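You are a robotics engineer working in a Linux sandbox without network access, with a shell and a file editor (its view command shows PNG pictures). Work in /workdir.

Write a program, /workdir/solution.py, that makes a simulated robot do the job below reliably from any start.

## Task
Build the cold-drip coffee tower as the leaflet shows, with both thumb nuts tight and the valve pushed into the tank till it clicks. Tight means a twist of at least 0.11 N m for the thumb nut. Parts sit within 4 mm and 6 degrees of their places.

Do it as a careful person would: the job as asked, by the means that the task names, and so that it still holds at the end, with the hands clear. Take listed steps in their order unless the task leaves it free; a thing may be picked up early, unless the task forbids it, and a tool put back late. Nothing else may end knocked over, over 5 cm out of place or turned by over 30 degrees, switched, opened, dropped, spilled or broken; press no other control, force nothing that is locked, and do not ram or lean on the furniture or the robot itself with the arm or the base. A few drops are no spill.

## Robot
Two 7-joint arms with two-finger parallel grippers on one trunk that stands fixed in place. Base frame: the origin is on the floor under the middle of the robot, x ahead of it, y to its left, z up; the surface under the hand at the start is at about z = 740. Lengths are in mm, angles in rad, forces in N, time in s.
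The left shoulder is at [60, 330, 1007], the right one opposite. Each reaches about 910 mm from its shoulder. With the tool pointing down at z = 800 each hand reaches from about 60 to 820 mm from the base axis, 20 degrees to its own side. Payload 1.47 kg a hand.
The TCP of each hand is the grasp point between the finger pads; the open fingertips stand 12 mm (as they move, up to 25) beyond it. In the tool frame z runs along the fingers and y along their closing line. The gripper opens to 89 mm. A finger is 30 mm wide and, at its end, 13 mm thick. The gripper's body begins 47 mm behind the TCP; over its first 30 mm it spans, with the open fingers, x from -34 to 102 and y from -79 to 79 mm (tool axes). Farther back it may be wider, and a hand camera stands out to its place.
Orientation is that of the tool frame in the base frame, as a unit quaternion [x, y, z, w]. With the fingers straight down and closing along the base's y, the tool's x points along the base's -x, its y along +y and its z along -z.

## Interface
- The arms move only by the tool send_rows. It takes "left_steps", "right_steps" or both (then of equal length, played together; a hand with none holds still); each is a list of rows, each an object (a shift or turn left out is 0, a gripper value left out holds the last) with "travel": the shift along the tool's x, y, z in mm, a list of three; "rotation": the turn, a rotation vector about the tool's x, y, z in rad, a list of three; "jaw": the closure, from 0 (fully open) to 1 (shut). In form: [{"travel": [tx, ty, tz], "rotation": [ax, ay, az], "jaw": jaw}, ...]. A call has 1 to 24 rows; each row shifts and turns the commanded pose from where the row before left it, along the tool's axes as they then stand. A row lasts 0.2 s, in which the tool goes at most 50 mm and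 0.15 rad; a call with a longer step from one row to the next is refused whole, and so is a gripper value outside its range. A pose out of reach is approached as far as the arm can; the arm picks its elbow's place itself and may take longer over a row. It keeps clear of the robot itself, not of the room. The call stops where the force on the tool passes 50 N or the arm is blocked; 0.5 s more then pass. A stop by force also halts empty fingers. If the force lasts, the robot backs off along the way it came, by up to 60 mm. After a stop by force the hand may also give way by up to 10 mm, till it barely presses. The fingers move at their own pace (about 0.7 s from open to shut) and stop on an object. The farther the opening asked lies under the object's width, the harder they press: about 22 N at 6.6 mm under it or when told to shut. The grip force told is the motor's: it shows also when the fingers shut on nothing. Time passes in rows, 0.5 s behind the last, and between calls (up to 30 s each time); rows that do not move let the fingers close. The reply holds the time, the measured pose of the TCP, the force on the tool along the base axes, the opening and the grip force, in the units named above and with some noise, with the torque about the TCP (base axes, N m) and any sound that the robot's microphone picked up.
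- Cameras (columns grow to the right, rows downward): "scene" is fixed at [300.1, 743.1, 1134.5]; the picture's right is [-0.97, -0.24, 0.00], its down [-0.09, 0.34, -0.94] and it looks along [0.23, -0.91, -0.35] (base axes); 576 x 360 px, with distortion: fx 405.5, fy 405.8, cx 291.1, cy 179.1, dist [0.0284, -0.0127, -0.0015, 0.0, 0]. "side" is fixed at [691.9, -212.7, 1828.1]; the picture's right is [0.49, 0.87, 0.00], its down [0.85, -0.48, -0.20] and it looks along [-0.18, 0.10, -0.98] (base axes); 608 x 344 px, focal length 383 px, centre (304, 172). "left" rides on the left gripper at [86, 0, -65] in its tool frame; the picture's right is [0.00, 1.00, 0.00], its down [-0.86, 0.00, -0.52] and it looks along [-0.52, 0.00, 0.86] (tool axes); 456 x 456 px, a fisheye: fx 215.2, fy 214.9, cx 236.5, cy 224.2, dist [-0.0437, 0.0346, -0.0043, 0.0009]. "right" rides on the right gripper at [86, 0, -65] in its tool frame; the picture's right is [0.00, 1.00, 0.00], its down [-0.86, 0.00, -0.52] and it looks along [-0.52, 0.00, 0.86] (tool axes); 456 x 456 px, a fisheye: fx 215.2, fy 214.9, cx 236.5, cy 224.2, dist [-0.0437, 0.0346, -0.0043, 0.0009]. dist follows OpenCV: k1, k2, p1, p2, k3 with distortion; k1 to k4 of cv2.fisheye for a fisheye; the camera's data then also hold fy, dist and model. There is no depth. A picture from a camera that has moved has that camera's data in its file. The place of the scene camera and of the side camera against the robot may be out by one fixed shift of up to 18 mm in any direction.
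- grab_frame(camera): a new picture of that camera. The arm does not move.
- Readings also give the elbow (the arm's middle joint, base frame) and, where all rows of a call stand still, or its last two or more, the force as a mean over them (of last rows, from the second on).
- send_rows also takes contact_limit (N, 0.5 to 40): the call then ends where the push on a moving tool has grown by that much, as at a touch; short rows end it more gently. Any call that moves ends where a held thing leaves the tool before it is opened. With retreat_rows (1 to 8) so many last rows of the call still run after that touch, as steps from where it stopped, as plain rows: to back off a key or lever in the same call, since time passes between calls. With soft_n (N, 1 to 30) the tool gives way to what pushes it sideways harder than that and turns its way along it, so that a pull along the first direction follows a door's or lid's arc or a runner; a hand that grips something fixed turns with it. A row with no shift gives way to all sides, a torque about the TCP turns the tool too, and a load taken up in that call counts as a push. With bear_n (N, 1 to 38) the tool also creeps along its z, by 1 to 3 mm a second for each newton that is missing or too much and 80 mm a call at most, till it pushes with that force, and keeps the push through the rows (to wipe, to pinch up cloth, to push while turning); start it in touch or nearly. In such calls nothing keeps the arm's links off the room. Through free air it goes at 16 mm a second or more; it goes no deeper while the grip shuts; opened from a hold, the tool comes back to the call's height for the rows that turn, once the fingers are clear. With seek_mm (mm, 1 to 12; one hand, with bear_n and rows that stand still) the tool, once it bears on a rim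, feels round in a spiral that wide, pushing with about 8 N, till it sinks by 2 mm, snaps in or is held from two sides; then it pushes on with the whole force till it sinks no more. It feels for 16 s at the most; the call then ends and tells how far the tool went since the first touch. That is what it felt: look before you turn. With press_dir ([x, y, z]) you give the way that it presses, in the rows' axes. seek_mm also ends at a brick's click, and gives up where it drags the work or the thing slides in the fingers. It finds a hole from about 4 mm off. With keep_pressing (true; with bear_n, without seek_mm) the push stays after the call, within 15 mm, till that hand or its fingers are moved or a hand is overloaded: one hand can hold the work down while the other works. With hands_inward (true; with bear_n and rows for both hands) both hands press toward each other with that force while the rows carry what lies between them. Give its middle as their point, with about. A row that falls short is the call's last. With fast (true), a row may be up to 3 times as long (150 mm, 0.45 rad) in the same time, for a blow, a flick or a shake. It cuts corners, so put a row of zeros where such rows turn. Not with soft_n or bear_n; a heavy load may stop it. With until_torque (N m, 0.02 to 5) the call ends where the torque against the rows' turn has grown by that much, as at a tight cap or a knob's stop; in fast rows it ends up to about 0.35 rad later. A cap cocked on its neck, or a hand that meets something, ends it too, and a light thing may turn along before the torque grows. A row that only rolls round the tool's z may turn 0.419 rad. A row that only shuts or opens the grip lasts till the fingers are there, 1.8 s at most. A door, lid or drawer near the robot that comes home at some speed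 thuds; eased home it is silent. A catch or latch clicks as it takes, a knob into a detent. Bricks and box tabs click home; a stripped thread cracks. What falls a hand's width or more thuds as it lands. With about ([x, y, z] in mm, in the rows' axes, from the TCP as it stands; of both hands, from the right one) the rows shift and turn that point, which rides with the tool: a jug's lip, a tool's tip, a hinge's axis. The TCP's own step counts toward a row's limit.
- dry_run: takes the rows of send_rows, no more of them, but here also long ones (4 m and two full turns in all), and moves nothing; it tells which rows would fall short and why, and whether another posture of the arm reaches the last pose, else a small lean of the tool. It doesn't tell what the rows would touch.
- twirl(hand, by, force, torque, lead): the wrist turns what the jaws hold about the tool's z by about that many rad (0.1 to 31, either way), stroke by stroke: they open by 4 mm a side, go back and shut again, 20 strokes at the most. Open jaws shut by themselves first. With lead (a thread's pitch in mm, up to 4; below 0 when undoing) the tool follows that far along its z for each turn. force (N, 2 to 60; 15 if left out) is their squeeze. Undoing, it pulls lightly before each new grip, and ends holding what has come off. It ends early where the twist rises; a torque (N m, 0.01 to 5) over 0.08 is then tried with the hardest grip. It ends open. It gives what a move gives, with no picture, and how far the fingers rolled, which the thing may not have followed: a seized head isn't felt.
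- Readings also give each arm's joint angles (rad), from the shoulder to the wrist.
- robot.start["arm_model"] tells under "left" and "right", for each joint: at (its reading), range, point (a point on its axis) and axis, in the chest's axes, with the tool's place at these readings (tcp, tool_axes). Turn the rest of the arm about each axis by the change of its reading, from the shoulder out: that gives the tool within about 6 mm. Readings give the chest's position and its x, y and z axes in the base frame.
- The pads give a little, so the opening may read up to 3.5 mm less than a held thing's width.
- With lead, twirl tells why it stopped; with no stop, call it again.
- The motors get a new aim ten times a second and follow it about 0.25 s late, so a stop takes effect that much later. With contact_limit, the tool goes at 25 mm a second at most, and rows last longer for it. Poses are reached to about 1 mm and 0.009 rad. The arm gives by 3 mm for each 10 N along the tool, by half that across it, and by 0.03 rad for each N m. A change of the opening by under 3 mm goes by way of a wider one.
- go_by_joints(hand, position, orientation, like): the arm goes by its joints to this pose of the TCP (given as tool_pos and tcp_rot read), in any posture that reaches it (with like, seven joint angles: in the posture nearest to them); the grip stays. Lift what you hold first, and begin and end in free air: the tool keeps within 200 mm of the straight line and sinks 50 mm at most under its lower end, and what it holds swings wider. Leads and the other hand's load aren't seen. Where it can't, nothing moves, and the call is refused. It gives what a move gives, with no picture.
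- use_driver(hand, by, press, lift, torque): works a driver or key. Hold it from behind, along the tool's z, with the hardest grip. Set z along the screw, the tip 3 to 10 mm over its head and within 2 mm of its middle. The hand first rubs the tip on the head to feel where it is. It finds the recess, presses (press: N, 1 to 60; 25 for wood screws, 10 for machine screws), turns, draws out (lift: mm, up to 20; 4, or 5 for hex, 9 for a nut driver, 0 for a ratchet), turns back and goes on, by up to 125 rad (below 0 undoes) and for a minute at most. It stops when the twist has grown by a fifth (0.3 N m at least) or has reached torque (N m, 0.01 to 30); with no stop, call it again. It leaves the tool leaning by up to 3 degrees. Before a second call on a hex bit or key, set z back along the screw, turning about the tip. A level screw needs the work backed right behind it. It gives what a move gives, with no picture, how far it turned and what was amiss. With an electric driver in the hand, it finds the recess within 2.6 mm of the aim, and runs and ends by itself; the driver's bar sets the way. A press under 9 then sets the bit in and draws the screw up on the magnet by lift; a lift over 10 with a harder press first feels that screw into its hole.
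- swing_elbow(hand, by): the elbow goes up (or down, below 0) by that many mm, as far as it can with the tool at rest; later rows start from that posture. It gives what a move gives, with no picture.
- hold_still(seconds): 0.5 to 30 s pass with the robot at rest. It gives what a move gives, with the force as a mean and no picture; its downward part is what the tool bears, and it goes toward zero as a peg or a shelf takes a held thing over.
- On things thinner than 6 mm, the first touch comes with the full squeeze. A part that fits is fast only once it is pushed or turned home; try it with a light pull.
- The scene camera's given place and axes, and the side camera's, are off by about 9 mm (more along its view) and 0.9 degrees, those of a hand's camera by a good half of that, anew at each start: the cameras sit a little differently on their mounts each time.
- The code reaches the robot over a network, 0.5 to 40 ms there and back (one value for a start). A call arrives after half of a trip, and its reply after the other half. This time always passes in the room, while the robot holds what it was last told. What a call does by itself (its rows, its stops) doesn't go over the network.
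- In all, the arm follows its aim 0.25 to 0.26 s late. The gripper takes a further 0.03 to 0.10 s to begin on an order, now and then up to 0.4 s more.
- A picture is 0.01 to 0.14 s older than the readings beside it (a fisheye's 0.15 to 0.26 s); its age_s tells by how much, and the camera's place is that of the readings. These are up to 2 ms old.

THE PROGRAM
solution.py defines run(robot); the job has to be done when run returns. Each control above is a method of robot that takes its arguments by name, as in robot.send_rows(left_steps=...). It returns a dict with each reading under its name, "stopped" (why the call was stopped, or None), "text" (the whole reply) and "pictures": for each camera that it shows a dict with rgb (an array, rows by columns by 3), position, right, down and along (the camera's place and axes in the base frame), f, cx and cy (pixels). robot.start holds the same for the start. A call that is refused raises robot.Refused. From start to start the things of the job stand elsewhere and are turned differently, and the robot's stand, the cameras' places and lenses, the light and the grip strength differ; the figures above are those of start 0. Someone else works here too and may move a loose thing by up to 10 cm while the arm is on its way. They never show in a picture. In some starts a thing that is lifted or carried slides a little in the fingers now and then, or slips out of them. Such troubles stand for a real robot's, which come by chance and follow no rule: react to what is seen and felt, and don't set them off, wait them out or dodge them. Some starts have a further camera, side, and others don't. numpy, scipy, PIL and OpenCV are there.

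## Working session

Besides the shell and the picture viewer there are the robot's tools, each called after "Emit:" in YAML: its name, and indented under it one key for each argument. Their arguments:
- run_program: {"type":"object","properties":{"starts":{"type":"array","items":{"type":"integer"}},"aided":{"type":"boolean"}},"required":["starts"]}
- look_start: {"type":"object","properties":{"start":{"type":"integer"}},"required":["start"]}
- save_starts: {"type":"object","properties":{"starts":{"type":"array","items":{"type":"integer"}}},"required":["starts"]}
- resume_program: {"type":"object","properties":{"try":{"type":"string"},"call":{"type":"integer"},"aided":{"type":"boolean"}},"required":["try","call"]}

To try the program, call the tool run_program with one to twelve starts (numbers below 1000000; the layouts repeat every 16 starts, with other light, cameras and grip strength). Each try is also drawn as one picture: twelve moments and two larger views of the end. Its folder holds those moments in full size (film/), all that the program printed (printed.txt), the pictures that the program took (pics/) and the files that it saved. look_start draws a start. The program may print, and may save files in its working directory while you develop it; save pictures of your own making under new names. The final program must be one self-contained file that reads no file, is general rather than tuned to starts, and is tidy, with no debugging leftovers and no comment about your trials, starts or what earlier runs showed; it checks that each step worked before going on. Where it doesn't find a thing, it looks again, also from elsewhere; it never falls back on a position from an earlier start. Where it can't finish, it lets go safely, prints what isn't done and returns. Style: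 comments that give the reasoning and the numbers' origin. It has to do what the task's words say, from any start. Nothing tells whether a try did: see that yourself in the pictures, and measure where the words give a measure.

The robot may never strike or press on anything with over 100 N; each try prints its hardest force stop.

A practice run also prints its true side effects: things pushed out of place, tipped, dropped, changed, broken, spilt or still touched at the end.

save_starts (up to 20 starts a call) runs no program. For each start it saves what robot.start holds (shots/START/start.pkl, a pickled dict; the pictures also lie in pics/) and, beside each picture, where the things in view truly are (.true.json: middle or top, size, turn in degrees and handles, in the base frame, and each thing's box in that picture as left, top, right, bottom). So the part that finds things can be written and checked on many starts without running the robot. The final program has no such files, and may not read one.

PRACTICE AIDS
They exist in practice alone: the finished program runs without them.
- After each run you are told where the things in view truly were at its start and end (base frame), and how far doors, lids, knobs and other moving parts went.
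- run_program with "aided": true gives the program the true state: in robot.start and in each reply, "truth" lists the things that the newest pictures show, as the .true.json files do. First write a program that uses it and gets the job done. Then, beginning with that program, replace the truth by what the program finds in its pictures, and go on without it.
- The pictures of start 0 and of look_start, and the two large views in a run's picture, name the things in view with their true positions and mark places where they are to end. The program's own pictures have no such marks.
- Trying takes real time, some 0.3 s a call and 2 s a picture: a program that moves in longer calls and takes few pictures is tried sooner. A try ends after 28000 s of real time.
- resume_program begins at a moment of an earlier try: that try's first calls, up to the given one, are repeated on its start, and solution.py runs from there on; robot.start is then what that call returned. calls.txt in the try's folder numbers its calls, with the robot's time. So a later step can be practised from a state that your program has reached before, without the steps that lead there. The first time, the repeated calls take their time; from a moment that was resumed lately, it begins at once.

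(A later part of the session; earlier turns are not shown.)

```bash
cd /workdir; cat src/45_plan.py src/50_scout.py
```

```text
# ------------------------------------------------------------------ holds, and the ways to and from them

GATE_ROOM = TRAVEL_ROOM + 2
TAKING, LEAVING = 13.0, 7.0     # by how many mm the fingers stand wider than a thing that they come to, or leave
SLANTS = ((0,), (15, -15, 30, -30), (45, -45, 60, -60), (75, -75, 90, -90, 105, -105))


def hand(gap):
    """The whole hand as balls; its body is made 2 mm fatter, as it is known less well than the fingers."""
    fingers, body = hand_balls(min(gap, JAW_OPEN))
    return np.vstack([fingers, body + [0, 0, 0, 2]])


def room_from(kind, holds, balls):
    """Clearance between a thing and balls that ride on some poses in its frame."""
    return (kind.distance(carry(holds, balls[:, :3])) - balls[:, 3]).min(-1)


@functools.cache
def holds_of(kind, slant):
    """Tool poses in a kind's frame that grip its waist, pitched by slant degrees; the best come first.

    Returns them with their merits, and with the number of the upright line that each has its fingertips on.
    """
    waist, tip = kind.waist, finger_tip(kind.width)
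    half = waist.half[2]
    # Rolled by 11 degrees, the pads meet a shelf's diagonal squarely; that adds 40 mm of reach.
    lines = np.array(list(itertools.product((0, 5, -5, 10, -10, 15, -15), (0,)) if kind.round
                          else itertools.product((0, 8, -8, 16, -16, 26, -26, 44, -44, 64, -64), (0, 0.19, -0.19))))
    heights = np.arange(max(-half - 5.5, half - 38), half + 10, 1.0 if half < 10 else 2.0)
    line = np.repeat(np.arange(len(lines)), len(heights))
    (x, roll), z = lines[line].T, np.tile(heights, len(lines))
    holds = (pose(waist.centre, np.outer(roll, [1, 0, 0])) @ pose(np.c_[x, 0 * x, z])
             @ pitch(math.radians(slant)) @ TOOL_DOWN @ pose([0, 0, -tip]))
    # The pads, 30 by 38 mm, touch the waist along a line on either side; cover is the length of it in mm.
    touch = np.array([(0, side * waist.half[1], up) for side in (-1, 1) for up in np.arange(0.25 - half, half, 0.5)])
    touch = waist.centre + touch + np.outer(x * (not kind.round), [1, 0, 0])[:, None]
    across, _, along = np.moveaxis(carry(inverse(holds), touch), -1, 0)
    on_pad = (np.abs(across) < 14) & (along < tip) & (along > tip - 36)
    cover = on_pad.reshape(len(holds), 2, -1).sum(2).min(1) / 2
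    aside = np.abs((across * on_pad).sum(1) / (on_pad.sum(1) + 1e-9))
    merits = (np.minimum(cover, 16) + 0.2 * cover - 0.25 * aside - 0.12 * np.abs(x)
              - 0.08 * abs(slant) - 30 * np.abs(roll))
    good = np.flatnonzero((cover >= 6) & (room_from(kind, holds, hand(kind.width + 5)) > 1.5))
    good = good[np.argsort(-merits[good])]
    return holds[good], merits[good], line[good]


def turns_of(kind, frame):
    """The poses in which a thing looks the same as in one; one of them has its y level."""
    if not kind.round:
        return frame @ spin(np.array([0, math.pi]))
    axis = frame[:3, 2]
    first = math.atan2(axis[1], axis[0]) if lean_of(frame) > 3 else 0.0
    return along_axis(frame[:3, 3], axis) @ spin(first + np.arange(24) * math.pi / 12)


class Visit:
    """How an arm takes or leaves a thing: the tool's pose there, and the two gates at which free travel ends.

    The empty gate lies back along the fingers, the loaded one straight above. Each has its posture.
    """

    def __init__(self, arm, hold, tools, postures, cost):
        self.arm, self.hold, self.cost, self.merit = arm, hold, cost, 0.0
        self.empty, self.tool, self.loaded = tools
        self.empty_posture, _, self.loaded_posture = postures


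def best_visit(world, arm, thing, frames, hold, spare, slack=0.0):
    """The best visit to a thing that is, or is to be, in one of some poses; None if none is free and in reach.

    slack lessens the room asked for: a hold that has been measured must not fail by a hair.
    """
    kind, skip = thing.kind, (thing,)
    opened, shut = hand(kind.width + spare), hand(kind.width)
    frames = frames[arm.stretch(frames @ hold) < REACH]
    frames = frames[world.room_for(frames @ hold, np.vstack([opened, shut]), skip) > 1 - 2 * slack]
    if not len(frames):
        return None
    steps = np.outer(np.arange(0, 280, 10), UP)
    backed, lifted = frames[:, None] @ hold @ pose(-steps), pose(steps) @ frames[:, None]
    # Empty hands travel wide open, so a gate has room for that too.
    both = np.vstack([opened, hand(JAW_OPEN)])
    out, up = world.room_for(backed, opened, skip), world.room_for(lifted @ hold, shut, skip)
    gates = [np.minimum(world.room_for(backed, both, skip), room_from(kind, hold @ pose(-steps), both)),
             np.minimum(up, world.room_for(lifted, kind.balls(np.eye(4)), skip))]
    back, rise = ((room >= GATE_ROOM).argmax(1) for room in gates)
    # At the first step the fingertips may be just above what the thing stands on; from then on it's sideways room.
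    room = np.array([min(out[i, 1:back[i] + 2].min(), up[i, 1:rise[i] + 2].min()) for i in range(len(frames))])
    each = np.arange(len(frames))
    tools = np.stack([backed[each, back], frames @ hold, lifted[each, rise] @ hold], 1)
    stretch = arm.stretch(tools).max(1)
    good = np.flatnonzero((back > 0) & (rise > 0) & (room > 2.5 - slack) & (stretch < REACH - 3 + 3 * slack))
    if not len(good):
        return None
    tools, postures, sound, seeds = tools[good], [], True, None
    for stage in range(3):
        seeds, reached = arm.solve(tools[:, stage], seeds)
        sound = sound & reached & (world.clearance(*arm.link_balls(arm.forward(seeds)[1])) > 15)
        postures.append(seeds)
    postures = np.stack(postures, 1)
    # Room counts most; then come a wrist far from its stop, a bent arm, an upright tool and a short way.
    costs = (-np.minimum(room[good], 8) + 8 * np.maximum(np.abs(postures[..., 6]).max(1) - 2.2, 0)
             + 0.1 * np.maximum(stretch[good] - 605, 0) + 3 * tools[:, 1, 2, 2]
             + np.abs(postures[:, 1] - arm.joints)[:, 3:].max(1) + np.where(sound, 0, np.inf))
    best = costs.argmin()
    return Visit(arm, hold, tools[best], postures[best], costs[best]) if sound[best] else None


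def plan_carry(world, arms, thing, place, slants=SLANTS):
    """The visit that takes a thing up in such a way that the same arm can put it in a place; None if there is none."""
    kind = thing.kind
    ends = (turns_of(kind, thing.pose), TAKING), (turns_of(kind, place), LEAVING)
    for tier in slants:
        options = []
        for slant, arm in itertools.product(tier, arms):
            holds, merits, lines = holds_of(kind, slant)
            # A quick look at the two ends alone sorts out most holds.
            left = np.arange(len(holds))
            for frames, spare in ends:
                tools = frames @ holds[left, None]
                free = arm.stretch(shifted(tools, 20 * UP)) < REACH - 3
                balls = np.vstack([hand(kind.width + spare), hand(kind.width)])
                free[free] = world.room_for(tools[free], balls, (thing,)) > 1
                left = left[free.any(1)]
            for i in left[np.sort(np.unique(lines[left], return_index=True)[1])][:2 if kind.round else 8]:
                leave = best_visit(world, arm, thing, ends[1][0], holds[i], LEAVING)
                take = leave and best_visit(world, arm, thing, ends[0][0], holds[i], TAKING)
                if take:
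                    take.merit = merits[i]
                    options.append((take.cost + leave.cost - take.merit, take))
        if options:
            return min(options, key=lambda option: option[0])[1]
    return None


def resting_places(world, arms, thing):
    """Free and level places for a thing to stand upright in; those that both arms reach best come first."""
    kind = thing.kind
    headings = [0.0] if kind.round else np.arange(6) * math.pi / 6
    x, y, z, heading = np.array(list(itertools.product(
        world.front + np.arange(75, 300, 15), np.arange(-360, 361, 15), TABLE + np.array([0, 8]), headings))).T
    places = pose(np.c_[x, y, z], np.outer(heading, UP))
    # Probes 14 mm over its footprint, and a little beyond, must all be just that far from anything.
    footprint = np.unique(np.vstack([kind.skin[:, :2] + 5 * unit(kind.skin[:, :2]), [0, 0]]).round(), axis=0)
    probes = carry(places, np.c_[footprint, np.full(len(footprint), 14)])
    room = world.clearance(probes.reshape(-1, 1, 3), 0.0, (thing,), most=20.0).reshape(len(places), -1)
    places = places[np.abs(room - 14).max(1) < 0.6]
    tools = shifted(places @ TOOL_DOWN, 40 * UP)
    costs = (np.maximum(np.max([arm.stretch(tools) for arm in arms], 0), 540) - 2 * world.room_for(tools, hand(JAW_OPEN), (thing,))
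             + 0.15 * np.linalg.norm(places[:, :3, 3] - thing.middle, axis=1))
    chosen = []
    for place in places[np.argsort(costs)]:
        if len(chosen) < 8 and all(sweep(place, other) > 50 for other in chosen + [thing.pose]):
            chosen.append(place)
    return chosen


def plan_way(world, arms, thing, seat):
    """How a thing gets to its seat: the visit that takes it up, and the place of a stop on the way; None for none.

    A stop, with a new grip and perhaps the other arm, is worth it where that gives a much better hold.
    """
    direct, origin = plan_carry(world, arms, thing, seat), thing.pose
    if thing.kind in STEADY and not (direct and direct.merit > holds_of(thing.kind, 0)[1][0] - 5):
        for stop in resting_places(world, arms, thing)[:3 if direct else 8]:
            thing.pose = stop
            onward = plan_carry(world, arms, thing, seat, SLANTS[:2])
            thing.pose = origin
            if onward and not (direct and direct.merit > onward.merit - 4):
                take = plan_carry(world, arms, thing, stop)
                if take:
                    return take, stop
    return direct, None


# ------------------------------------------------------------------ looking around

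def zone(name, *solids):
    """An obstacle that stands for what has not been seen yet."""
    return Thing(Kind(name, solids), pose(TABLE * UP))


# Before the first look: anything up to the height of the stand, and of the leaflet farther back.
UNSEEN = zone("unseen", Slab(900, 1800, 0, 255, GLASS, "top", x=750), Slab(600, 1800, 0, 275, GLASS, x=1050))
UNSEEN_LOOSE = zone("unseen loose things", Slab(900, 1800, 0, 132, GLASS, "top", x=700))
WHOLE_TABLE = 240, -720, 1000, 720
CAMERA = np.array([86.0, 0.0, -65.0])       # a hand camera's place in the tool frame
LOOSE = VALVE, NUT, NUT, CHAMBER, CARAFE, TANK, LID, SPREADER, FILTER      # the most striking come first


def over(spot, heading, back, height, tilt=0.0):
    """The tool pose that has its camera at a height, back from a spot against a heading, and looking that way."""
    tool = spin(heading) @ pitch(-math.radians(tilt)) @ TOOL_DOWN
    place = np.array([spot[0] - back * math.cos(heading), spot[1] - back * math.sin(heading), height])
    return shifted(tool, place - tool[:3, :3] @ CAMERA)


def around(spot, reach):
    return spot[0] - reach, spot[1] - reach, spot[0] + reach, spot[1] + reach


class Scout:
    """Moves the arms through free air, and keeps the world's things up to date with their cameras.

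    The fixed cameras are too far off and too coarse for parts of a few millimetres' play.
    """

    def __init__(self, robot):
        self.robot, self.readings = robot, dict(robot.start)
        self.arms = [Arm(robot, side, self.readings) for side in ("left", "right")]
        self.cameras = {arm: Camera(robot.start["pictures"][arm.side]) for arm in self.arms}
        self.world = World()
        self.parked = set()
        self.tower = []         # the stand, and the parts that are in place on it
        self.mirages = []       # things that seemed to be somewhere, and at a close look were not

    def go(self, arm, target, posture):
        """Takes an arm to a pose on a free way; the other arm makes room first."""
        for other in self.arms:
            if other is not arm and other not in self.parked:
                self.park(other)
        self.parked.discard(arm)
        self.travel(arm, target, posture)

    def travel(self, arm, target, posture):
        for _ in range(2):
            # A load goes at 125 mm/s, an empty hand at 225 mm/s.
            stopped = arm.follow(self.world.route(arm, posture), target, 25 if arm.load else 45)["stopped"]
            if stopped:
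                raise Setback(f"the {arm.side} arm was stopped on its way: {stopped}")
            # The robot picks the elbow's place itself, and may so wind the wrist up or let the elbow sink.
            astray = np.abs(arm.joints - posture)[3:].max() > 0.6
            if astray and not arm.load and self.world.room_for_arm(arm, arm.joints[None])[0] > 29:
                arm.adopt(posture)
            if sweep(arm.tool, target) < 9:
                return
        raise Setback(f"the {arm.side} arm fell short of its goal")

    def park(self, arm):
        """Takes an arm up and to its own side, out of the other's way."""
        side = np.sign(arm.shoulder[1])
        target = pose([270, side * 470, 1130]) @ spin(side * math.radians(120)) @ TOOL_DOWN
        self.travel(arm, target, arm.solve(target[None])[0][0])
        self.parked.add(arm)

    def view(self, arm):
        # A fisheye's picture is up to 0.26 s old, and the arm takes as long to come to rest.
        arm.call("hold_still", seconds=0.5)
        picture = self.robot.grab_frame(camera=arm.side)["pictures"][arm.side]
        view = View(self.cameras[arm], picture, arm.tool, arm.gap)
        if view.camera.white is not None:
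            view.develop(arm.load and Thing(arm.load.kind, arm.grip))
        return view

    def view_from(self, arm, choices):
        """A view from the first of some poses that is in reach and high over all things, in a list; or none."""
        choices = np.array(choices)
        postures, sound = arm.solve(choices)
        rooms = np.minimum(self.world.room_for_arm(arm, postures), World([UNSEEN_LOOSE]).room_for_arm(arm, postures))
        for i in np.flatnonzero(sound & (rooms > GATE_ROOM) & (np.abs(postures[:, 6]) < 2.8)):
            self.go(arm, choices[i], postures[i])
            return [self.view(arm)]
        return []

    def bearing(self, spot):
        """The arm that is nearer to a spot, and the heading from its shoulder there."""
        arm = min(self.arms, key=lambda arm: np.linalg.norm(arm.shoulder[:2] - spot[:2]))
        return arm, math.atan2(spot[1] - arm.shoulder[1], spot[0] - arm.shoulder[0])

    def high_ring(self, spot):
        """Six views all round a spot from above everything. Their tilts differ, which the calibration needs."""
        (arm, bearing), views = self.bearing(spot), []
        for heading, tilt, back in (30, 15, 200), (90, -15, 110), (150, 0, 140), (210, -15, 100), (270, 15, 190), (330, 0, 170):
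            tool = over(spot, bearing + math.radians(heading), back, 0.0, tilt)
            views += self.view_from(arm, [shifted(tool, (height - tool[2, 3]) * UP) for height in (1060, 1085)])
        return views

    def low_ring(self, spot, headings=(325, 255, 180, 105, 35)):
        """Views all round a spot from as low as the loose things allow."""
        (arm, bearing), views = self.bearing(spot), []
        changes = sorted(itertools.product((0, -15, 15, -30, 30), (0, -50, 40, -100), (0, 40, 80, 130)),
                         key=lambda change: np.abs(change) @ [1.5, 1, 1])
        for heading in headings:
            views += self.view_from(arm, [over(spot, bearing + math.radians(heading + turn), 130 + back, 975 + up)
                                          for turn, back, up in changes])
        return views

    def boards(self):
        """The middles of the two boards and the spot between them, and the area in which parts may lie."""
        boards = self.world.of_kind(GLASS_BOARD, SHELF_BOARD)
        corners = np.vstack([carry(board.pose, board.kind.skin) for board in boards])
        (near, right, _), (far, left, _) = corners.min(0), corners.max(0)
        return np.linspace(boards[0].middle, boards[1].middle, 3), (near - 50, right - 130, far + 130, left + 130)

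    def survey(self):
        """Calibrates the cameras, and finds first the large things from high up and then the small ones."""
        world = self.world
        for arm in self.arms:
            arm.line(shifted(arm.aim, max(0.0, 1075 - arm.aim[2, 3]) * UP))
        world.things, views = [UNSEEN], []
        for arm, spot in zip(self.arms, ((530, 150), (530, -300))):
            ring = self.high_ring(np.array(spot))
            self.cameras[arm].calibrate(ring)
            for view in ring:
                view.develop()
            views += ring
        large = []
        for kind in GLASS_BOARD, SHELF_BOARD, STAND, OAK_SHELF, BLACK_SHELF, LEAFLET, TRAY:
            thing = find(kind, views, large, WHOLE_TABLE)
            for spot in (580, -100), (480, 330), (480, -450):
                if not thing and kind is not TRAY:      # the tray stands aside, and only matters where it shows
                    views += self.high_ring(np.array(spot))
                    thing = find(kind, views, large, WHOLE_TABLE)
            if not thing and kind is not TRAY:
                raise Setback(f"the {kind.name} is nowhere to be seen")
            large += [thing] if thing else []
        world.things, self.tower = large, large[2:3]
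        # The shelf board looks the same either way round, but for the risers that the shelves hide.
        if carry(inverse(large[1].pose), large[3].middle[None] / 2 + large[4].middle / 2)[0, 0] < 0:
            large[1].pose = large[1].pose @ spin(math.pi)
        for camera in self.cameras.values():
            refine_mount(camera, views, large[:5], large)
        spots, area = self.boards()
        world.front = area[0] + 50
        views += self.low_ring(spots[0]) + self.low_ring(spots[1], (40, 140, 220, 320)) + self.low_ring(spots[2])
        found = [self.take_in(find(kind, views, world.things, area)) for kind in LOOSE]
        for kind, thing in zip(LOOSE, found):
            if not thing:
                self.search(kind)

    def take_in(self, thing):
        self.world.things += [thing] if thing else []
        return thing

    def search(self, kind, near=None):
        """Looks for a thing whose place is unknown: first near a spot, then all over the table."""
        (spots, area), views = self.boards(), []
        rounds = [([near], around(near, 190), CLEAR)] if near is not None else []
        rounds += [(spots + [-50, 0, 0], area, CLEAR), (spots + [110, 0, 0], area, SURE),
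                   (spots * [1, 1.6, 1], WHOLE_TABLE, SURE)]
        for spots, area, least in rounds:
            for spot in spots:
                views += self.low_ring(spot, (340, 290, 215, 145, 70, 20)) if kind.round else self.high_ring(spot)
            thing = self.take_in(find(kind, views, self.world.things, area, least, self.mirages))
            if thing:
                return thing
        self.mirages.clear()
        raise Setback(f"the {kind.name} is nowhere to be seen")

    def glance(self, arm, thing):
        """Three close views of a thing: from where the hand stands, and from two free places beside that."""
        home, views = arm.aim, [self.view(arm)]
        moves = np.array(list(itertools.product((0, -45), (-50, 0, 50), (0, -40), (-0.8, 0, 0.8))))
        choices = home @ pose(moves[:, :3], np.outer(moves[:, 3], UP))
        postures, sound = arm.solve(choices, arm.joints)
        sound &= self.world.room_for_arm(arm, postures) > TRAVEL_ROOM
        # The hand and its load fill the same part of every picture, so the first one tells what they would hide.
        points = carry(thing.pose, thing.kind.edges[:, :3])
        shown = views[0].cells(carry(home @ inverse(choices), points))[2].mean(1)
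        eyes, taken = carry(choices, CAMERA[None])[:, 0], [views[0].pose[:3, 3]]
        for _ in range(2):
            novelty = np.linalg.norm(eyes[:, None] - taken, axis=2).min(1)
            worth = sound * (shown + 0.2) * np.minimum(novelty, 75) / np.linalg.norm(eyes - thing.middle, axis=1)
            best = worth.argmax()
            if worth[best] > 0:
                self.go(arm, choices[best], postures[best])
                views.append(self.view(arm))
                taken.append(eyes[best])
        return views

    def confirm(self, thing, views):
        """Whether close views show a loose thing about where it was; if so, its pose is measured anew."""
        others = [other for other in self.world.things if other is not thing]
        key = carry(thing.pose, thing.kind.key.centre[None])[0]
        # From close by, a pale thing's faces look as plain as the table.
        by_colour = thing.kind.key.colour != PALE
        mark, seen = recognise(thing.kind, [np.r_[key[:2], heading_of(thing.pose)]], views, others, by_colour)
        if mark < CLEAR:
            # It may be caught somewhere off the table, where it was last seen.
            trial = Thing(thing.kind, thing.pose)
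            fit([trial], views, others, ASLANT)
            mark, seen = max((mark, seen), (0.9 * certainty(trial, views, others, by_colour), trial), key=lambda r: r[0])
        if mark > SURE:
            thing.pose = seen.pose
        else:
            self.mirages.append(Thing(thing.kind, thing.pose))
        return mark > SURE

    def find_again(self, thing, views=()):
        """Brings up to date the place of a thing that has been moved or has fallen."""
        print(f"Looking for the {thing.kind.name} again.")
        self.world.things.remove(thing)
        seen = len(views) > 2 and find(thing.kind, views, self.world.things, around(thing.middle, 130), CLEAR, self.mirages)
        seen = self.take_in(seen) or self.search(thing.kind, thing.middle)
        self.world.things[self.world.things.index(seen)], thing.pose = thing, seen.pose

    def strays(self, views):
        """The loose things of which some views should give a good sight, and show nothing."""
        strays = []
        for thing in self.world.things:
            if thing.kind in LOOSE + STEADY and thing not in self.tower and all(thing is not arm.load for arm in self.arms):
                good = best_views(thing, views, self.world.things, least=0.5 / 330)
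                if len(good) > 1:
                    trial = Thing(thing.kind, thing.pose)
                    others = [other for other in self.world.things if other is not thing]
                    fit([trial], good, others, FLAT)
                    if certainty(trial, good, others, thing.kind.key.colour != PALE) < 0.4 * SURE:
                        strays.append(thing)
        return strays

    def check_tower(self, views, host):
        """Measures the tower's place anew, and that of one part within its play. Tells if the views show it."""
        others = self.world.things
        fit(self.tower, views, others, FLAT, reaches=(5, 3, 2, 1.2, 1.2))
        if host.kind is not STAND:
            fit([host], views, others, (1, 1, 0.3, 0.01, 0.01, 0.01), reaches=(1.5, 1.2, 1))
        return max(certainty(thing, views, others) for thing in (self.tower[0], host)) > 0.8 * SURE

    def find_tower_again(self):
        """Follows the stand, with what is on it, to where it has been moved."""
        stand = self.tower[0]
        self.world.things = [thing for thing in self.world.things if thing not in self.tower] + [UNSEEN]
        try:
            views = self.high_ring(stand.middle)
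        finally:
            self.world.things.remove(UNSEEN)
        seen = find(STAND, views, self.world.things, around(stand.middle, 260))
        self.world.things += self.tower
        if not seen:
            raise Setback("the stand is nowhere to be seen")
        move = min(turns_of(STAND, seen.pose), key=lambda frame: sweep(frame, stand.pose)) @ inverse(stand.pose)
        for thing in self.tower:
            thing.pose = move @ thing.pose
```

```bash
cd /workdir; cat src/60_build.py; cat dev/debug.py dev/mk.sh dev/lg.sh dev/dd.py dev/ed.py
```

```text
# ------------------------------------------------------------------ building

TWIST = 0.16        # N m for the nuts: the 0.11 asked for, and twice the scatter of the torque reading
# Where a part doesn't go in at the measured place, it is tried on a spiral around it. Each point is
# about 1 mm from its neighbours, which is less than the play of the tightest fit from side to side.
SPIRAL = [0.6 * math.sqrt(i) * np.array([math.cos(2.4 * i), math.sin(2.4 * i), 0]) for i in range(28)]


class Builder(Scout):
    """Carries out the leaflet's steps."""

    def __init__(self, robot):
        super().__init__(robot)
        self.done = []

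    def build(self):
        self.survey()
        self.persist(self.bring_in_reach)
        for step in STEPS:
            self.persist(self.carry_out, step)
            self.done.append(step)
            print(f"The {step.kind.name} is in place.")

    def carry_out(self, step):
        if len(self.tower) - 1 == len(self.done):
            self.mount(step)
        if step.kind is NUT:
            self.tighten(step, self.tower[-1])

    def persist(self, action, *arguments):
        """Tries an action again and again, with the hands and the world set right in between."""
        for attempt in range(8):
            try:
                if attempt:
                    self.recover()
                return action(*arguments)
            except Setback as setback:
                print(f"Setback: {setback}.")
        raise Setback("the same step has failed eight times")

    def recover(self):
        """Frees the hands after a setback, and looks for what they have lost."""
        for arm in self.arms:
            if arm.load:
                self.put_down(arm)
            elif arm not in self.parked:
                self.withdraw(arm)
            if arm.fallen:
                fallen, arm.fallen = arm.fallen, None
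                self.find_again(fallen)

    def withdraw(self, arm):
        """Backs an empty hand off along its fingers till it has room to open wide, and opens it."""
        backed = arm.tool @ pose(np.outer(np.arange(0, -280, -10), UP))
        free = self.world.room_for(backed, np.vstack([hand(arm.gap), hand(JAW_OPEN)]), (arm.fallen,)) >= GATE_ROOM
        arm.aim = arm.tool
        arm.line(backed[free.argmax()], 12)
        arm.open_to(JAW_OPEN)

    def seat_of(self, step, height):
        """The pose of a part at some height over its place, centred on the part that takes it in."""
        host = self.host_of(step)
        middle = carry(host.pose, np.array([[step.x, 0, TABLE + step.entry - host.pose[2, 3]]]))[0]
        return pose([*middle[:2], TABLE + height], heading_of(self.tower[0].pose) * UP)

    def host_of(self, step):
        return next(thing for thing in self.tower if thing.kind is step.host)

    def mount(self, step):
        """Takes a loose part to its seat, by way of a stop if need be, and checks that it sits there."""
        loose = [thing for thing in self.world.of_kind(step.kind) if thing not in self.tower]
        part = loose[0] if loose else self.search(step.kind)
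        for _ in range(4):
            arm, stop = self.take(part, self.seat_of(step, step.release))
            if stop is None:
                self.insert(arm, step)
                return self.check_seat(arm, step, part)
            self.set_down(arm, [stop])
        raise Setback(f"the {step.kind.name} gets no nearer to its place")

    def take(self, part, seat):
        """Has a close look at a part and lifts it. Returns the arm, and the stop that it is bound for or None."""
        for _ in range(4):
            visit, stop = plan_way(self.world, self.arms, part, seat)
            if not visit:
                self.find_again(part)
                raise Setback(f"no arm could take the {part.kind.name} from where it seemed to lie to its place")
            arm, before = visit.arm, part.pose
            self.go(arm, visit.empty, visit.empty_posture)
            views = self.glance(arm, part)
            lost = [] if self.confirm(part, views) else [part]
            lost += [thing for thing in self.strays(views) if thing is not part]
            for thing in lost:
                self.find_again(thing, views)
            same = not lost and apart(before, part.pose) < 6 and before[:3, 2] @ part.pose[:3, 2] > math.cos(0.07)
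            visit = same and best_visit(self.world, arm, part, turns_of(part.kind, part.pose), visit.hold, TAKING, 0.5)
            if visit:
                self.grasp(visit, part)
                return arm, stop
        raise Setback(f"the {part.kind.name} isn't seen twice in the same place")

    def reach_in(self, visit, gap):
        """Brings the open fingers from their gate to either side of a thing, feeling for anything in the way."""
        arm = visit.arm
        self.go(arm, visit.empty, visit.empty_posture)
        arm.open_to(gap)
        arm.feel(visit.tool)
        if apart(arm.tool, visit.tool) > 5:
            raise Setback("the fingers met something on their way in")

    def grasp(self, visit, part):
        arm = visit.arm
        self.reach_in(visit, part.kind.width + TAKING)
        arm.open_to(0.0)
        if not -4 < arm.gap - part.kind.width < 3:
            width = arm.gap
            arm.open_to(part.kind.width + TAKING)
            raise Setback(f"the fingers shut to {width:.0f} mm, which is not the {part.kind.name}'s width")
        # The pads centre the part between them and square it with themselves.
        grip = inverse(visit.hold)
        grip[[0, 2], 3] += (inverse(arm.tool) @ visit.tool)[[0, 2], 3]
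        arm.load, arm.grip = part, grip
        arm.line(visit.loaded, 8)

    def bring_over(self, arm, places):
        """Carries the load to the gate above the first of some places that its hold allows."""
        for place in places:
            visit = best_visit(self.world, arm, arm.load, turns_of(arm.load.kind, place), inverse(arm.grip), LEAVING, 1.5)
            if visit:
                self.go(arm, visit.loaded, visit.loaded_posture)
                return visit
        raise Setback(f"the {arm.load.kind.name} can't be put in its place as it is held")

    def check_grip(self, arm, views):
        arm.grip = measure_grip(arm.load.kind, arm.grip, [view.from_hand() for view in views])

    def let_go(self, visit):
        arm = visit.arm
        part, arm.load = arm.load, None
        part.pose = arm.tool @ arm.grip
        arm.open_to(part.kind.width + LEAVING)
        arm.line(shifted(arm.aim, (visit.empty - visit.tool)[:3, 3]), 10)
        arm.open_to(JAW_OPEN)

    def set_down(self, arm, places):
        """Stands the load on the table or on a board."""
        self.bring_over(arm, places)
        self.check_grip(arm, [self.view(arm)])
        visit, part = self.bring_over(arm, places), arm.load
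        arm.feel(shifted(visit.tool, -2 * UP))
        self.let_go(visit)
        part.pose = visit.tool @ arm.grip

    def put_down(self, arm):
        """Gets rid of a load that can't go to its seat: upright on a free place, or else where it came from."""
        self.set_down(arm, resting_places(self.world, self.arms, arm.load) * (arm.load.kind in STEADY) + [arm.load.pose])

    def insert(self, arm, step):
        """Measures the hold and the tower from just above it, and lowers the load into its place."""
        host, part = self.host_of(step), arm.load
        self.bring_over(arm, [self.seat_of(step, step.release)])
        try:
            views = self.glance(arm, host)
            self.check_grip(arm, views)
            if not self.check_tower(views, host):
                self.put_down(arm)
                self.find_tower_again()
                raise Setback("the tower was not where it had been")
            visit = self.bring_over(arm, [self.seat_of(step, step.release)])
            arm.line(shifted(visit.tool, (step.entry - step.release + 5) * UP), 6)
            reply = self.lower(visit)
            if step.kind is VALVE:
                self.click(visit, reply)
            self.let_go(visit)
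        except Slip as slip:
            print(f"Setback: {slip}; it may have fallen into its place.")
            self.withdraw(arm)
            part.pose, arm.fallen = self.seat_of(step, step.release), None

    def lower(self, visit):
        """Lowers the load to its depth by feel: it gives way where it rubs, and tries elsewhere where it stands up."""
        arm, offset, steps = visit.arm, np.zeros(3), list(np.diff(SPIRAL, axis=0))
        for _ in range(2 * len(SPIRAL)):
            reply = arm.feel(shifted(visit.tool, offset - 1.5 * UP))
            # A rim or a shoulder stops a part at least 6 mm short.
            short = arm.tool[2, 3] - visit.tool[2, 3]
            if short < 3:
                return reply
            arm.call("hold_still", seconds=0.5)
            rub = np.array(arm.read("force")) * [1, 1, 0]
            if np.linalg.norm(rub) > 1.5:
                offset += 0.3 * rub     # the arm's give of 0.15 mm a newton, and as much again for some play
            elif steps:
                offset += steps.pop(0)
            else:
                break
            arm.line(shifted(arm.aim, 3 * UP))
            arm.line(shifted(visit.tool, offset + (short + 3) * UP))
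        arm.line(shifted(arm.aim, (visit.loaded - arm.aim)[2, 3] * UP), 6)
        raise Setback(f"the {arm.load.kind.name} stops {short:.0f} mm above its place")

    def click(self, visit, reply):
        """Pushes the valve on till it clicks; the pads begin to slip on its knob at about 15 N."""
        for force in (8, 13):
            if "click" not in reply["text"]:
                reply = visit.arm.feel(shifted(visit.arm.aim, -8 * UP), force)
        if "click" not in reply["text"]:
            visit.arm.line(visit.loaded, 6)
            raise Setback("the valve gave no click")

    def check_seat(self, arm, step, part):
        """Looks whether a part that was let go sits within the 4 mm and 6 degrees that are allowed."""
        guesses = [min(turns_of(part.kind, self.seat_of(step, height)), key=lambda frame: sweep(frame, part.pose))
                   for height in (step.release if step.kind is NUT else step.seat, step.entry)]
        part.pose = guesses[0]
        views = self.glance(arm, part)
        self.check_tower(views, self.host_of(step))
        trials = [Thing(part.kind, guess) for guess in guesses]
        others = [thing for thing in self.world.things if thing is not part]
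        for trial in trials:
            fit([trial], views, others, (3, 3, 3, 0.05, 0.05, 0.05))
        marks = [certainty(trial, views, others, by_colour=False) for trial in trials]
        part.pose = trials[np.argmax(marks)].pose
        self.marks = marks
        if max(marks) < 0.6 * SURE:
            self.find_again(part, views)
            raise Setback(f"the {part.kind.name} didn't stay in its place")
        off = apart(part.pose, self.seat_of(step, guesses[0][2, 3] - TABLE))
        if off > 3.5 or lean_of(part.pose) > 5:
            raise Setback(f"the {part.kind.name} sits {off:.0f} mm and {lean_of(part.pose):.0f} degrees off its place")
        self.tower.append(part)

    def upright_visit(self, thing, above, headings):
        """A visit straight from above, at one of some headings, with the fingertips so many mm over a thing's foot."""
        hold = pose((above + finger_tip(thing.kind.width)) * UP) @ TOOL_DOWN
        frames = pose(thing.pose[:3, 3], np.outer(headings, UP))
        visits = [best_visit(self.world, arm, thing, frames, hold, LEAVING + 2, 0.5) for arm in self.arms]
        return min(filter(None, visits), key=lambda visit: visit.cost + 2 * (visit.arm in self.parked), default=None)

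    def tighten(self, step, nut):
        """Turns a nut down its thread, of 1.5 mm pitch, till the twist is reached with the nut on the shelf."""
        for _ in range(2):
            visit = self.upright_visit(nut, 3.5, np.arange(24) * math.pi / 12)
            if not visit:
                raise Setback("no arm reaches the nut from straight above")
            arm = visit.arm
            if arm in self.parked:
                self.go(arm, visit.empty, visit.empty_posture)
                self.check_tower(self.glance(arm, nut), nut)
        self.reach_in(visit, NUT.width + LEAVING + 2)
        # The nut takes four turns; each call makes two and a half.
        for _ in range(5):
            tight = "rose to the torque" in arm.call("twirl", hand=arm.side, by=15, torque=TWIST, lead=1.5)["text"]
            if tight:
                break
            # The tool follows the thread even where the nut doesn't; it must not come down on the shelf.
            arm.aim = arm.tool
            arm.line(shifted(arm.aim, max(0.0, TABLE + step.seat + visit.hold[2, 3] - arm.aim[2, 3]) * UP))
        nut.pose = pose((arm.tool @ inverse(visit.hold))[:3, 3])
        self.withdraw(arm)
        views = self.glance(arm, nut)
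        self.check_tower(views, self.tower[0])
        fit([nut], views, self.world.things, (2, 2, 3, 0.01, 0.01, 0.01))
        high = nut.pose[2, 3] - TABLE - step.seat
        if not tight or high > 2.5:
            raise Setback(f"the nut is {'tight' if tight else 'loose'}, {high:.0f} mm above the shelf")

    def bring_in_reach(self):
        """Slides the stand nearer, as little as will do, if no arm could turn one of the nuts from straight above."""
        stand = self.tower[0]
        # The TCP is 297 mm over the table when the open fingers are well clear of a nut on its rod.
        nuts = pose([[x, 0, 297] for x in POSTS]) @ TOOL_DOWN

        def stretch(shift):
            return np.min([arm.stretch(shifted(stand.pose @ nuts, shift)) for arm in self.arms], 0).max()

        shifts = sorted(np.mgrid[-140:141:5, -140:141:5, 0:1].reshape(3, -1).T, key=np.linalg.norm)
        if stretch(0) > REACH - 5:
            if not any(stretch(shift) < REACH - 10 and self.slide_stand(shift) for shift in shifts):
                print("There is no room to slide the stand nearer.")
            elif stretch(0) > REACH - 5:
                raise Setback("the stand is still too far off")

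    def slide_stand(self, shift):
        """Pulls the stand along by its leading rod, if its way is free."""
        stand = self.tower[0]
        way = pose(np.linspace(shift / 8, shift, 8))
        # The base's outline is held 9 mm up, so that the table keeps its distance and a board doesn't.
        if self.world.room_for(way @ shifted(stand.pose, 9 * UP), STAND.balls(np.eye(4)), (stand,)).min() < 8:
            return False
        place = pose([max(POSTS, key=lambda x: x * stand.pose[:3, 0] @ shift), 0, 195])
        # The fingers close along the pull, so that they keep the stand from tipping.
        headings = math.atan2(shift[1], shift[0]) + np.array([-0.5, 0.5]) * math.pi
        visit = self.upright_visit(Thing(HANDLE, stand.pose @ place), 0.0, headings)
        if not visit:
            return False
        arm = visit.arm
        self.go(arm, visit.empty, visit.empty_posture)
        if not self.check_tower(self.glance(arm, stand), stand):
            self.find_tower_again()
            raise Setback("the stand was not where it had been")
        self.reach_in(self.upright_visit(Thing(HANDLE, stand.pose @ place), 0.0, headings) or visit, HANDLE.width + 9)
        arm.open_to(0.0)
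        start = arm.tool
        arm.feel(shifted(arm.aim, shift), 15)
        stand.pose = shifted(stand.pose, (arm.tool - start)[:3, 3] * [1, 1, 0])
        arm.open_to(HANDLE.width + 9)
        self.withdraw(arm)
        views = self.glance(arm, stand)
        if not (self.confirm(stand, views) and self.check_tower(views, stand)):
            self.find_tower_again()
        return True

    def finish(self):
        """Leaves the hands empty and out of the way, and tells what is not done."""
        for arm in self.arms:
            try:
                if arm.load:
                    self.put_down(arm)
                if arm not in self.parked:
                    self.withdraw(arm)
                    self.park(arm)
            except (Setback, self.robot.Refused) as setback:
                print(f"The {arm.side} hand can't be taken out of the way: {setback}.")
        left = [step.kind.name for step in STEPS if step not in self.done]
        print("Not done: " + ", ".join(left) + "." if left else "The tower is built.")


def run(robot):
    builder = Builder(robot)
    try:
        builder.build()
    except (Setback, robot.Refused) as setback:
        print(f"Giving up: {setback}.")
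    builder.finish()

# ======================= development only
import pickle,time,os,sys,traceback
np.set_printoptions(precision=1,suppress=True,linewidth=200)
cv2.setNumThreads(1)
NAMES={'drip stand':STAND,'small carafe':CARAFE,'oak shelf':OAK_SHELF,'grounds chamber':CHAMBER,'filter disc':FILTER,'drip spreader':SPREADER,'black shelf':BLACK_SHELF,'thumb nut':NUT,'water tank':TANK,'drip valve':VALVE,'tank lid':LID,'glassware board':GLASS_BOARD,'shelf board':SHELF_BOARD,'tower leaflet':LEAFLET,'scrap tray':TRAY}
KN={k:n for n,k in NAMES.items()}
class Spy:
    def __init__(s,r,n0=0): s.r=r; s.start=r.start; s.Refused=r.Refused; s.n=n0; s.truth=[]; s.t=0; s.bad=0; s.views=[]; s.out=open('log.txt','w')
    def __getattr__(s,name):
        def f(**k):
            rep=getattr(s.r,name)(**k); s.n+=1; s.t=rep.get('time_s',s.t)
            if rep.get('truth'): s.truth=rep['truth']
            if name=='grab_frame': s.pic=rep['pictures'][k['camera']]
            for l in rep['text'].split('\n'):
                if l.startswith(('heard','fingers rolled')) or l.startswith('stopped') and 'contact_limit' not in k: s.say('   ',name,l[:150])
            if name=='go_by_joints': s.say('    adopt')
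            return rep
        return f
    def say(s,*a): print('%d %.0f'%(s.n,s.t),*a,file=s.out,flush=True)
def terr(spy,kind,frame):
    c=[t for t in spy.truth if NAMES.get(t['name']) is kind]
    if not c: return '?'
    m=frame[:3,:3]@kind.middle+frame[:3,3]; t=min(c,key=lambda t:np.linalg.norm(m-t['centre']))
    s='err %s tilt %.0f/%d'%(m-t['centre'],lean_of(frame),t['tilt'])
    if not kind.round: s+=' yaw %.1f'%((math.degrees(heading_of(frame))-t['yaw']+45)%90-45)
    return s
def things_of(b): return [(KN.get(t.kind),t.pose) for t in b.world.things]
class Dev(Builder):
    def dump(s,tag,views,**k):
        s.nd=getattr(s,'nd',0)+1
        pickle.dump(dict(tag=tag,views=[v.raw for v in views],things=things_of(s),tower=[s.world.things.index(t) for t in s.tower if t in s.world.things],**k),open('d%03d_%s.pkl'%(s.nd,tag),'wb'))
    def view(s,arm):
        v=super().view(arm); p=dict(s.robot.pic); p['rgb']=cv2.imencode('.png',p['rgb'])[1]
        v.raw=dict(pic=p,tool=v.tool,gap=v.gap,side=arm.side,mount=v.camera.mount,white=v.camera.white,truth=s.robot.truth,load=arm.load and (KN[arm.load.kind],arm.grip))
        s.robot.views.append(v); return v
    def travel(s,arm,target,posture):
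        try: super().travel(arm,target,posture)
        finally:
            if np.abs(arm.joints-posture)[3:].max()>.5 or sweep(arm.tool,target)>7: s.robot.say('    astray',arm.side,np.array2string(arm.joints,precision=2),np.array2string(posture,precision=2),'%.1f'%sweep(arm.tool,target))
    def survey(s):
        if RESUME: return
        super().survey(); s.dump('survey',s.robot.views); T={}
        for v in s.robot.views:
            for t in v.raw['truth']: T[t['name'],round(t['centre'][0]/8),round(t['centre'][1]/8)]=t
        s.robot.truth=list(T.values()); s.robot.views.clear()
        for t in s.world.things: s.robot.say('survey',t.kind.name,t.middle.round(),terr(s.robot,t.kind,t.pose))
    def confirm(s,thing,views):
        s.dump('confirm',views,i=s.world.things.index(thing)); log.clear(); r=super().confirm(thing,views)
        s.robot.say('  confirm',r,len(views),[(round(float(m),2),round(lean_of(x.pose))) for m,x in log if m],terr(s.robot,thing.kind,thing.pose)); return r
    def strays(s,views):
        r=super().strays(views)
        for t in r: s.robot.say('  stray',t.kind.name,terr(s.robot,t.kind,t.pose))
        return r
    def find_again(s,thing,views=()):
        s.robot.views.clear(); old=things_of(s); i=s.world.things.index(thing)
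        try: super().find_again(thing,views)
        finally: s.dump('again',list(views)+s.robot.views,old=old,i=i)
        s.robot.say('  found again',thing.kind.name,thing.middle.round(),terr(s.robot,thing.kind,thing.pose))
    def check_grip(s,arm,views):
        s.dump('grip',views); g=arm.grip; super().check_grip(arm,views); k=arm.load.kind
        m=lambda G:G[:3,:3]@k.middle+G[:3,3]
        s.robot.say('  grip change',m(arm.grip)-m(g),np.degrees(turn_between(g,arm.grip)),'c %.2f'%certainty(Thing(k,arm.grip),[v.from_hand() for v in views],[]),terr(s.robot,k,arm.tool@arm.grip),'| prior',terr(s.robot,k,arm.tool@g))
    def check_tower(s,views,host):
        s.dump('tower',views,i=s.world.things.index(host)); r=super().check_tower(views,host)
        s.robot.say('  tower',r,len(views),'c %.2f %.2f'%tuple(certainty(t,views,s.world.things) for t in (s.tower[0],host)),terr(s.robot,STAND,s.tower[0].pose),'| host',terr(s.robot,host.kind,host.pose)); return r
    def grasp(s,v,part):
        h=v.hold; s.robot.say('  grasp',v.arm.side,'slant %.0f'%math.degrees(math.atan2(-h[0,2],-h[2,2])),'roll %.0f'%math.degrees(math.asin(h[1,2])),'hold',h[:3,3],'cost %.1f'%v.cost,v.arm.joints)
        super().grasp(v,part); s.robot.say('  held gap',v.arm.gap)
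    def set_down(s,arm,places):
        s.robot.say('  set down',places[0][:3,3]); super().set_down(arm,places)
    def let_go(s,v):
        s.robot.say('  let go: off plan',(v.arm.tool-v.tool)[:3,3],'pokes',getattr(v.arm,'pokes',[])); v.arm.pokes=[]; super().let_go(v)
    def check_seat(s,arm,step,part):
        s.marks=[]; s.robot.views.clear()
        try: super().check_seat(arm,step,part)
        finally: s.robot.say('  seat',np.array2string(np.array(s.marks),precision=2),terr(s.robot,part.kind,part.pose),'z %.1f'%(part.pose[2,3]-TABLE),'cpu %.0f'%time.process_time())
    def tighten(s,step,nut):
        s.checkpoint('tighten')
        try: super().tighten(step,nut)
        finally: s.robot.say('  nut',terr(s.robot,NUT,nut.pose),'z %.1f'%(nut.pose[2,3]-TABLE))
    def checkpoint(s,name):
        s.robot.say('==',name); s.robot.views.clear()
        pickle.dump(dict(things=things_of(s),tower=[s.world.things.index(t) for t in s.tower],done=len(s.done),front=s.world.front,parked=[a.side for a in s.parked],
            cams=[(s.cameras[a].mount,s.cameras[a].white) for a in s.arms]),open('state%d.pkl'%s.robot.n,'wb'))
    def bring_in_reach(s):
        s.checkpoint('reach'); super().bring_in_reach()
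    def mount(s,step):
        s.checkpoint(step.kind.name); return super().mount(step)
_play=Arm.play
def play(s,poses,**o):
    r=_play(s,poses,**o)
    if s.load and 'contact_limit' in o: s.pokes=getattr(s,'pokes',[])+[round(float((s.tool@s.grip)[2,3]-TABLE),1)]
    return r
Arm.play=play
_print=print
def run(robot):
    global print
    spy=Spy(robot,RESUME[1] if RESUME else 0); t0=time.time()
    def print(*a,**k):
        if 'file' in k: return _print(*a,**k)
        spy.say('##',*a)
        if 'in place' not in a[0]: _print(*a,**k); spy.bad+=1
        else: spy.bad=0
        if spy.bad>7: raise KeyError('dev guard')
    b=Dev(spy)
    try:
        if RESUME:
            st=pickle.load(open('/workdir/runs/%s/state%d.pkl'%RESUME[:2],'rb'))
            b.world.things=[Thing(NAMES[n],p) for n,p in st['things']]; b.tower=[b.world.things[i] for i in st['tower']]; b.done=list(STEPS[:st['done']]); b.world.front=st['front']
            b.parked={a for a in b.arms if a.side in st['parked']}
            for a,(m,w) in zip(b.arms,st['cams']): b.cameras[a].mount,b.cameras[a].white=m,w
            if not st['done']: b.persist(b.bring_in_reach)
            for step in STEPS[st['done']:RESUME[2]]:
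                b.persist(b.carry_out,step)
                b.done.append(step)
        else: b.build()
    except (Setback,robot.Refused) as e: print('Giving up: %s'%e); spy.say(traceback.format_exc())
    except Exception: _print(traceback.format_exc()[-700:]); spy.say(traceback.format_exc()); return
    b.finish(); _print('sim %.0f real %.0f cpu %.0f'%(spy.t,time.time()-t0,time.process_time()))
# usage: mk.sh [final | "('run',call,laststep)"]
cd /workdir
if [ "$1" = final ]; then cat src/*.py > solution.py; else (cat src/*.py; echo "RESUME=${1:-None}"; cat dev/debug.py) > solution.py; fi
python -c "import ast;ast.parse(open('solution.py').read())" && wc -l solution.py
for s in "$@"; do echo "=== $s"; grep -v -e '^  File' -e '^    ' -e ' survey ' -e 'is in place' -e '^Trace' -e '^$' -e '^Setback' /workdir/runs/$s/log.txt | uniq | cut -c1-190; done
"loads dumps of the dev build"
exec(open('/workdir/dev/t14.py').read().split("if __name__")[0])
def undump(path):
    d=pickle.load(open(path if path[0]=='/' else '/workdir/runs/'+path,'rb')); cams={}; views=[]
    for r in d['views']:
        p=dict(r['pic']); p['rgb']=cv2.imdecode(p['rgb'],1)
        cam=cams.setdefault(r['side'],Camera(p))
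        if r['white'] is not None: cam.mount,cam.white=r['mount'],r['white']
        v=View(cam,p,r['tool'],r['gap']); v.truth=r['truth']; v.side=r['side']; v.load=r['load'] and Thing(NAMES[r['load'][0]],r['load'][1]); views.append(v)
    for v in views: v.develop(v.load)
    things=[Thing(NAMES[n],p) for n,p in d['things'] if n]
    return d,views,things
def sheet(name,rows):
    save(name,np.vstack([np.hstack(r) for r in rows]))
import re
def sub(f,a,b,n=1):
    p='/workdir/'+(f if '/' in f else 'src/'+f); s=open(p).read()
    assert s.count(a)>=1,(f,a[:60])
    assert n!=1 or s.count(a)==1,('many',f,a[:60])
    open(p,'w').write(s.replace(a,b))
def cut(f,a,b,new):
    "replaces from the start of a up to the start of b"
    p='/workdir/'+(f if '/' in f else 'src/'+f); s=open(p).read()
    i=s.index(a); j=s.index(b,i) if b else len(s)
    open(p,'w').write(s[:i]+new+s[j:])
```

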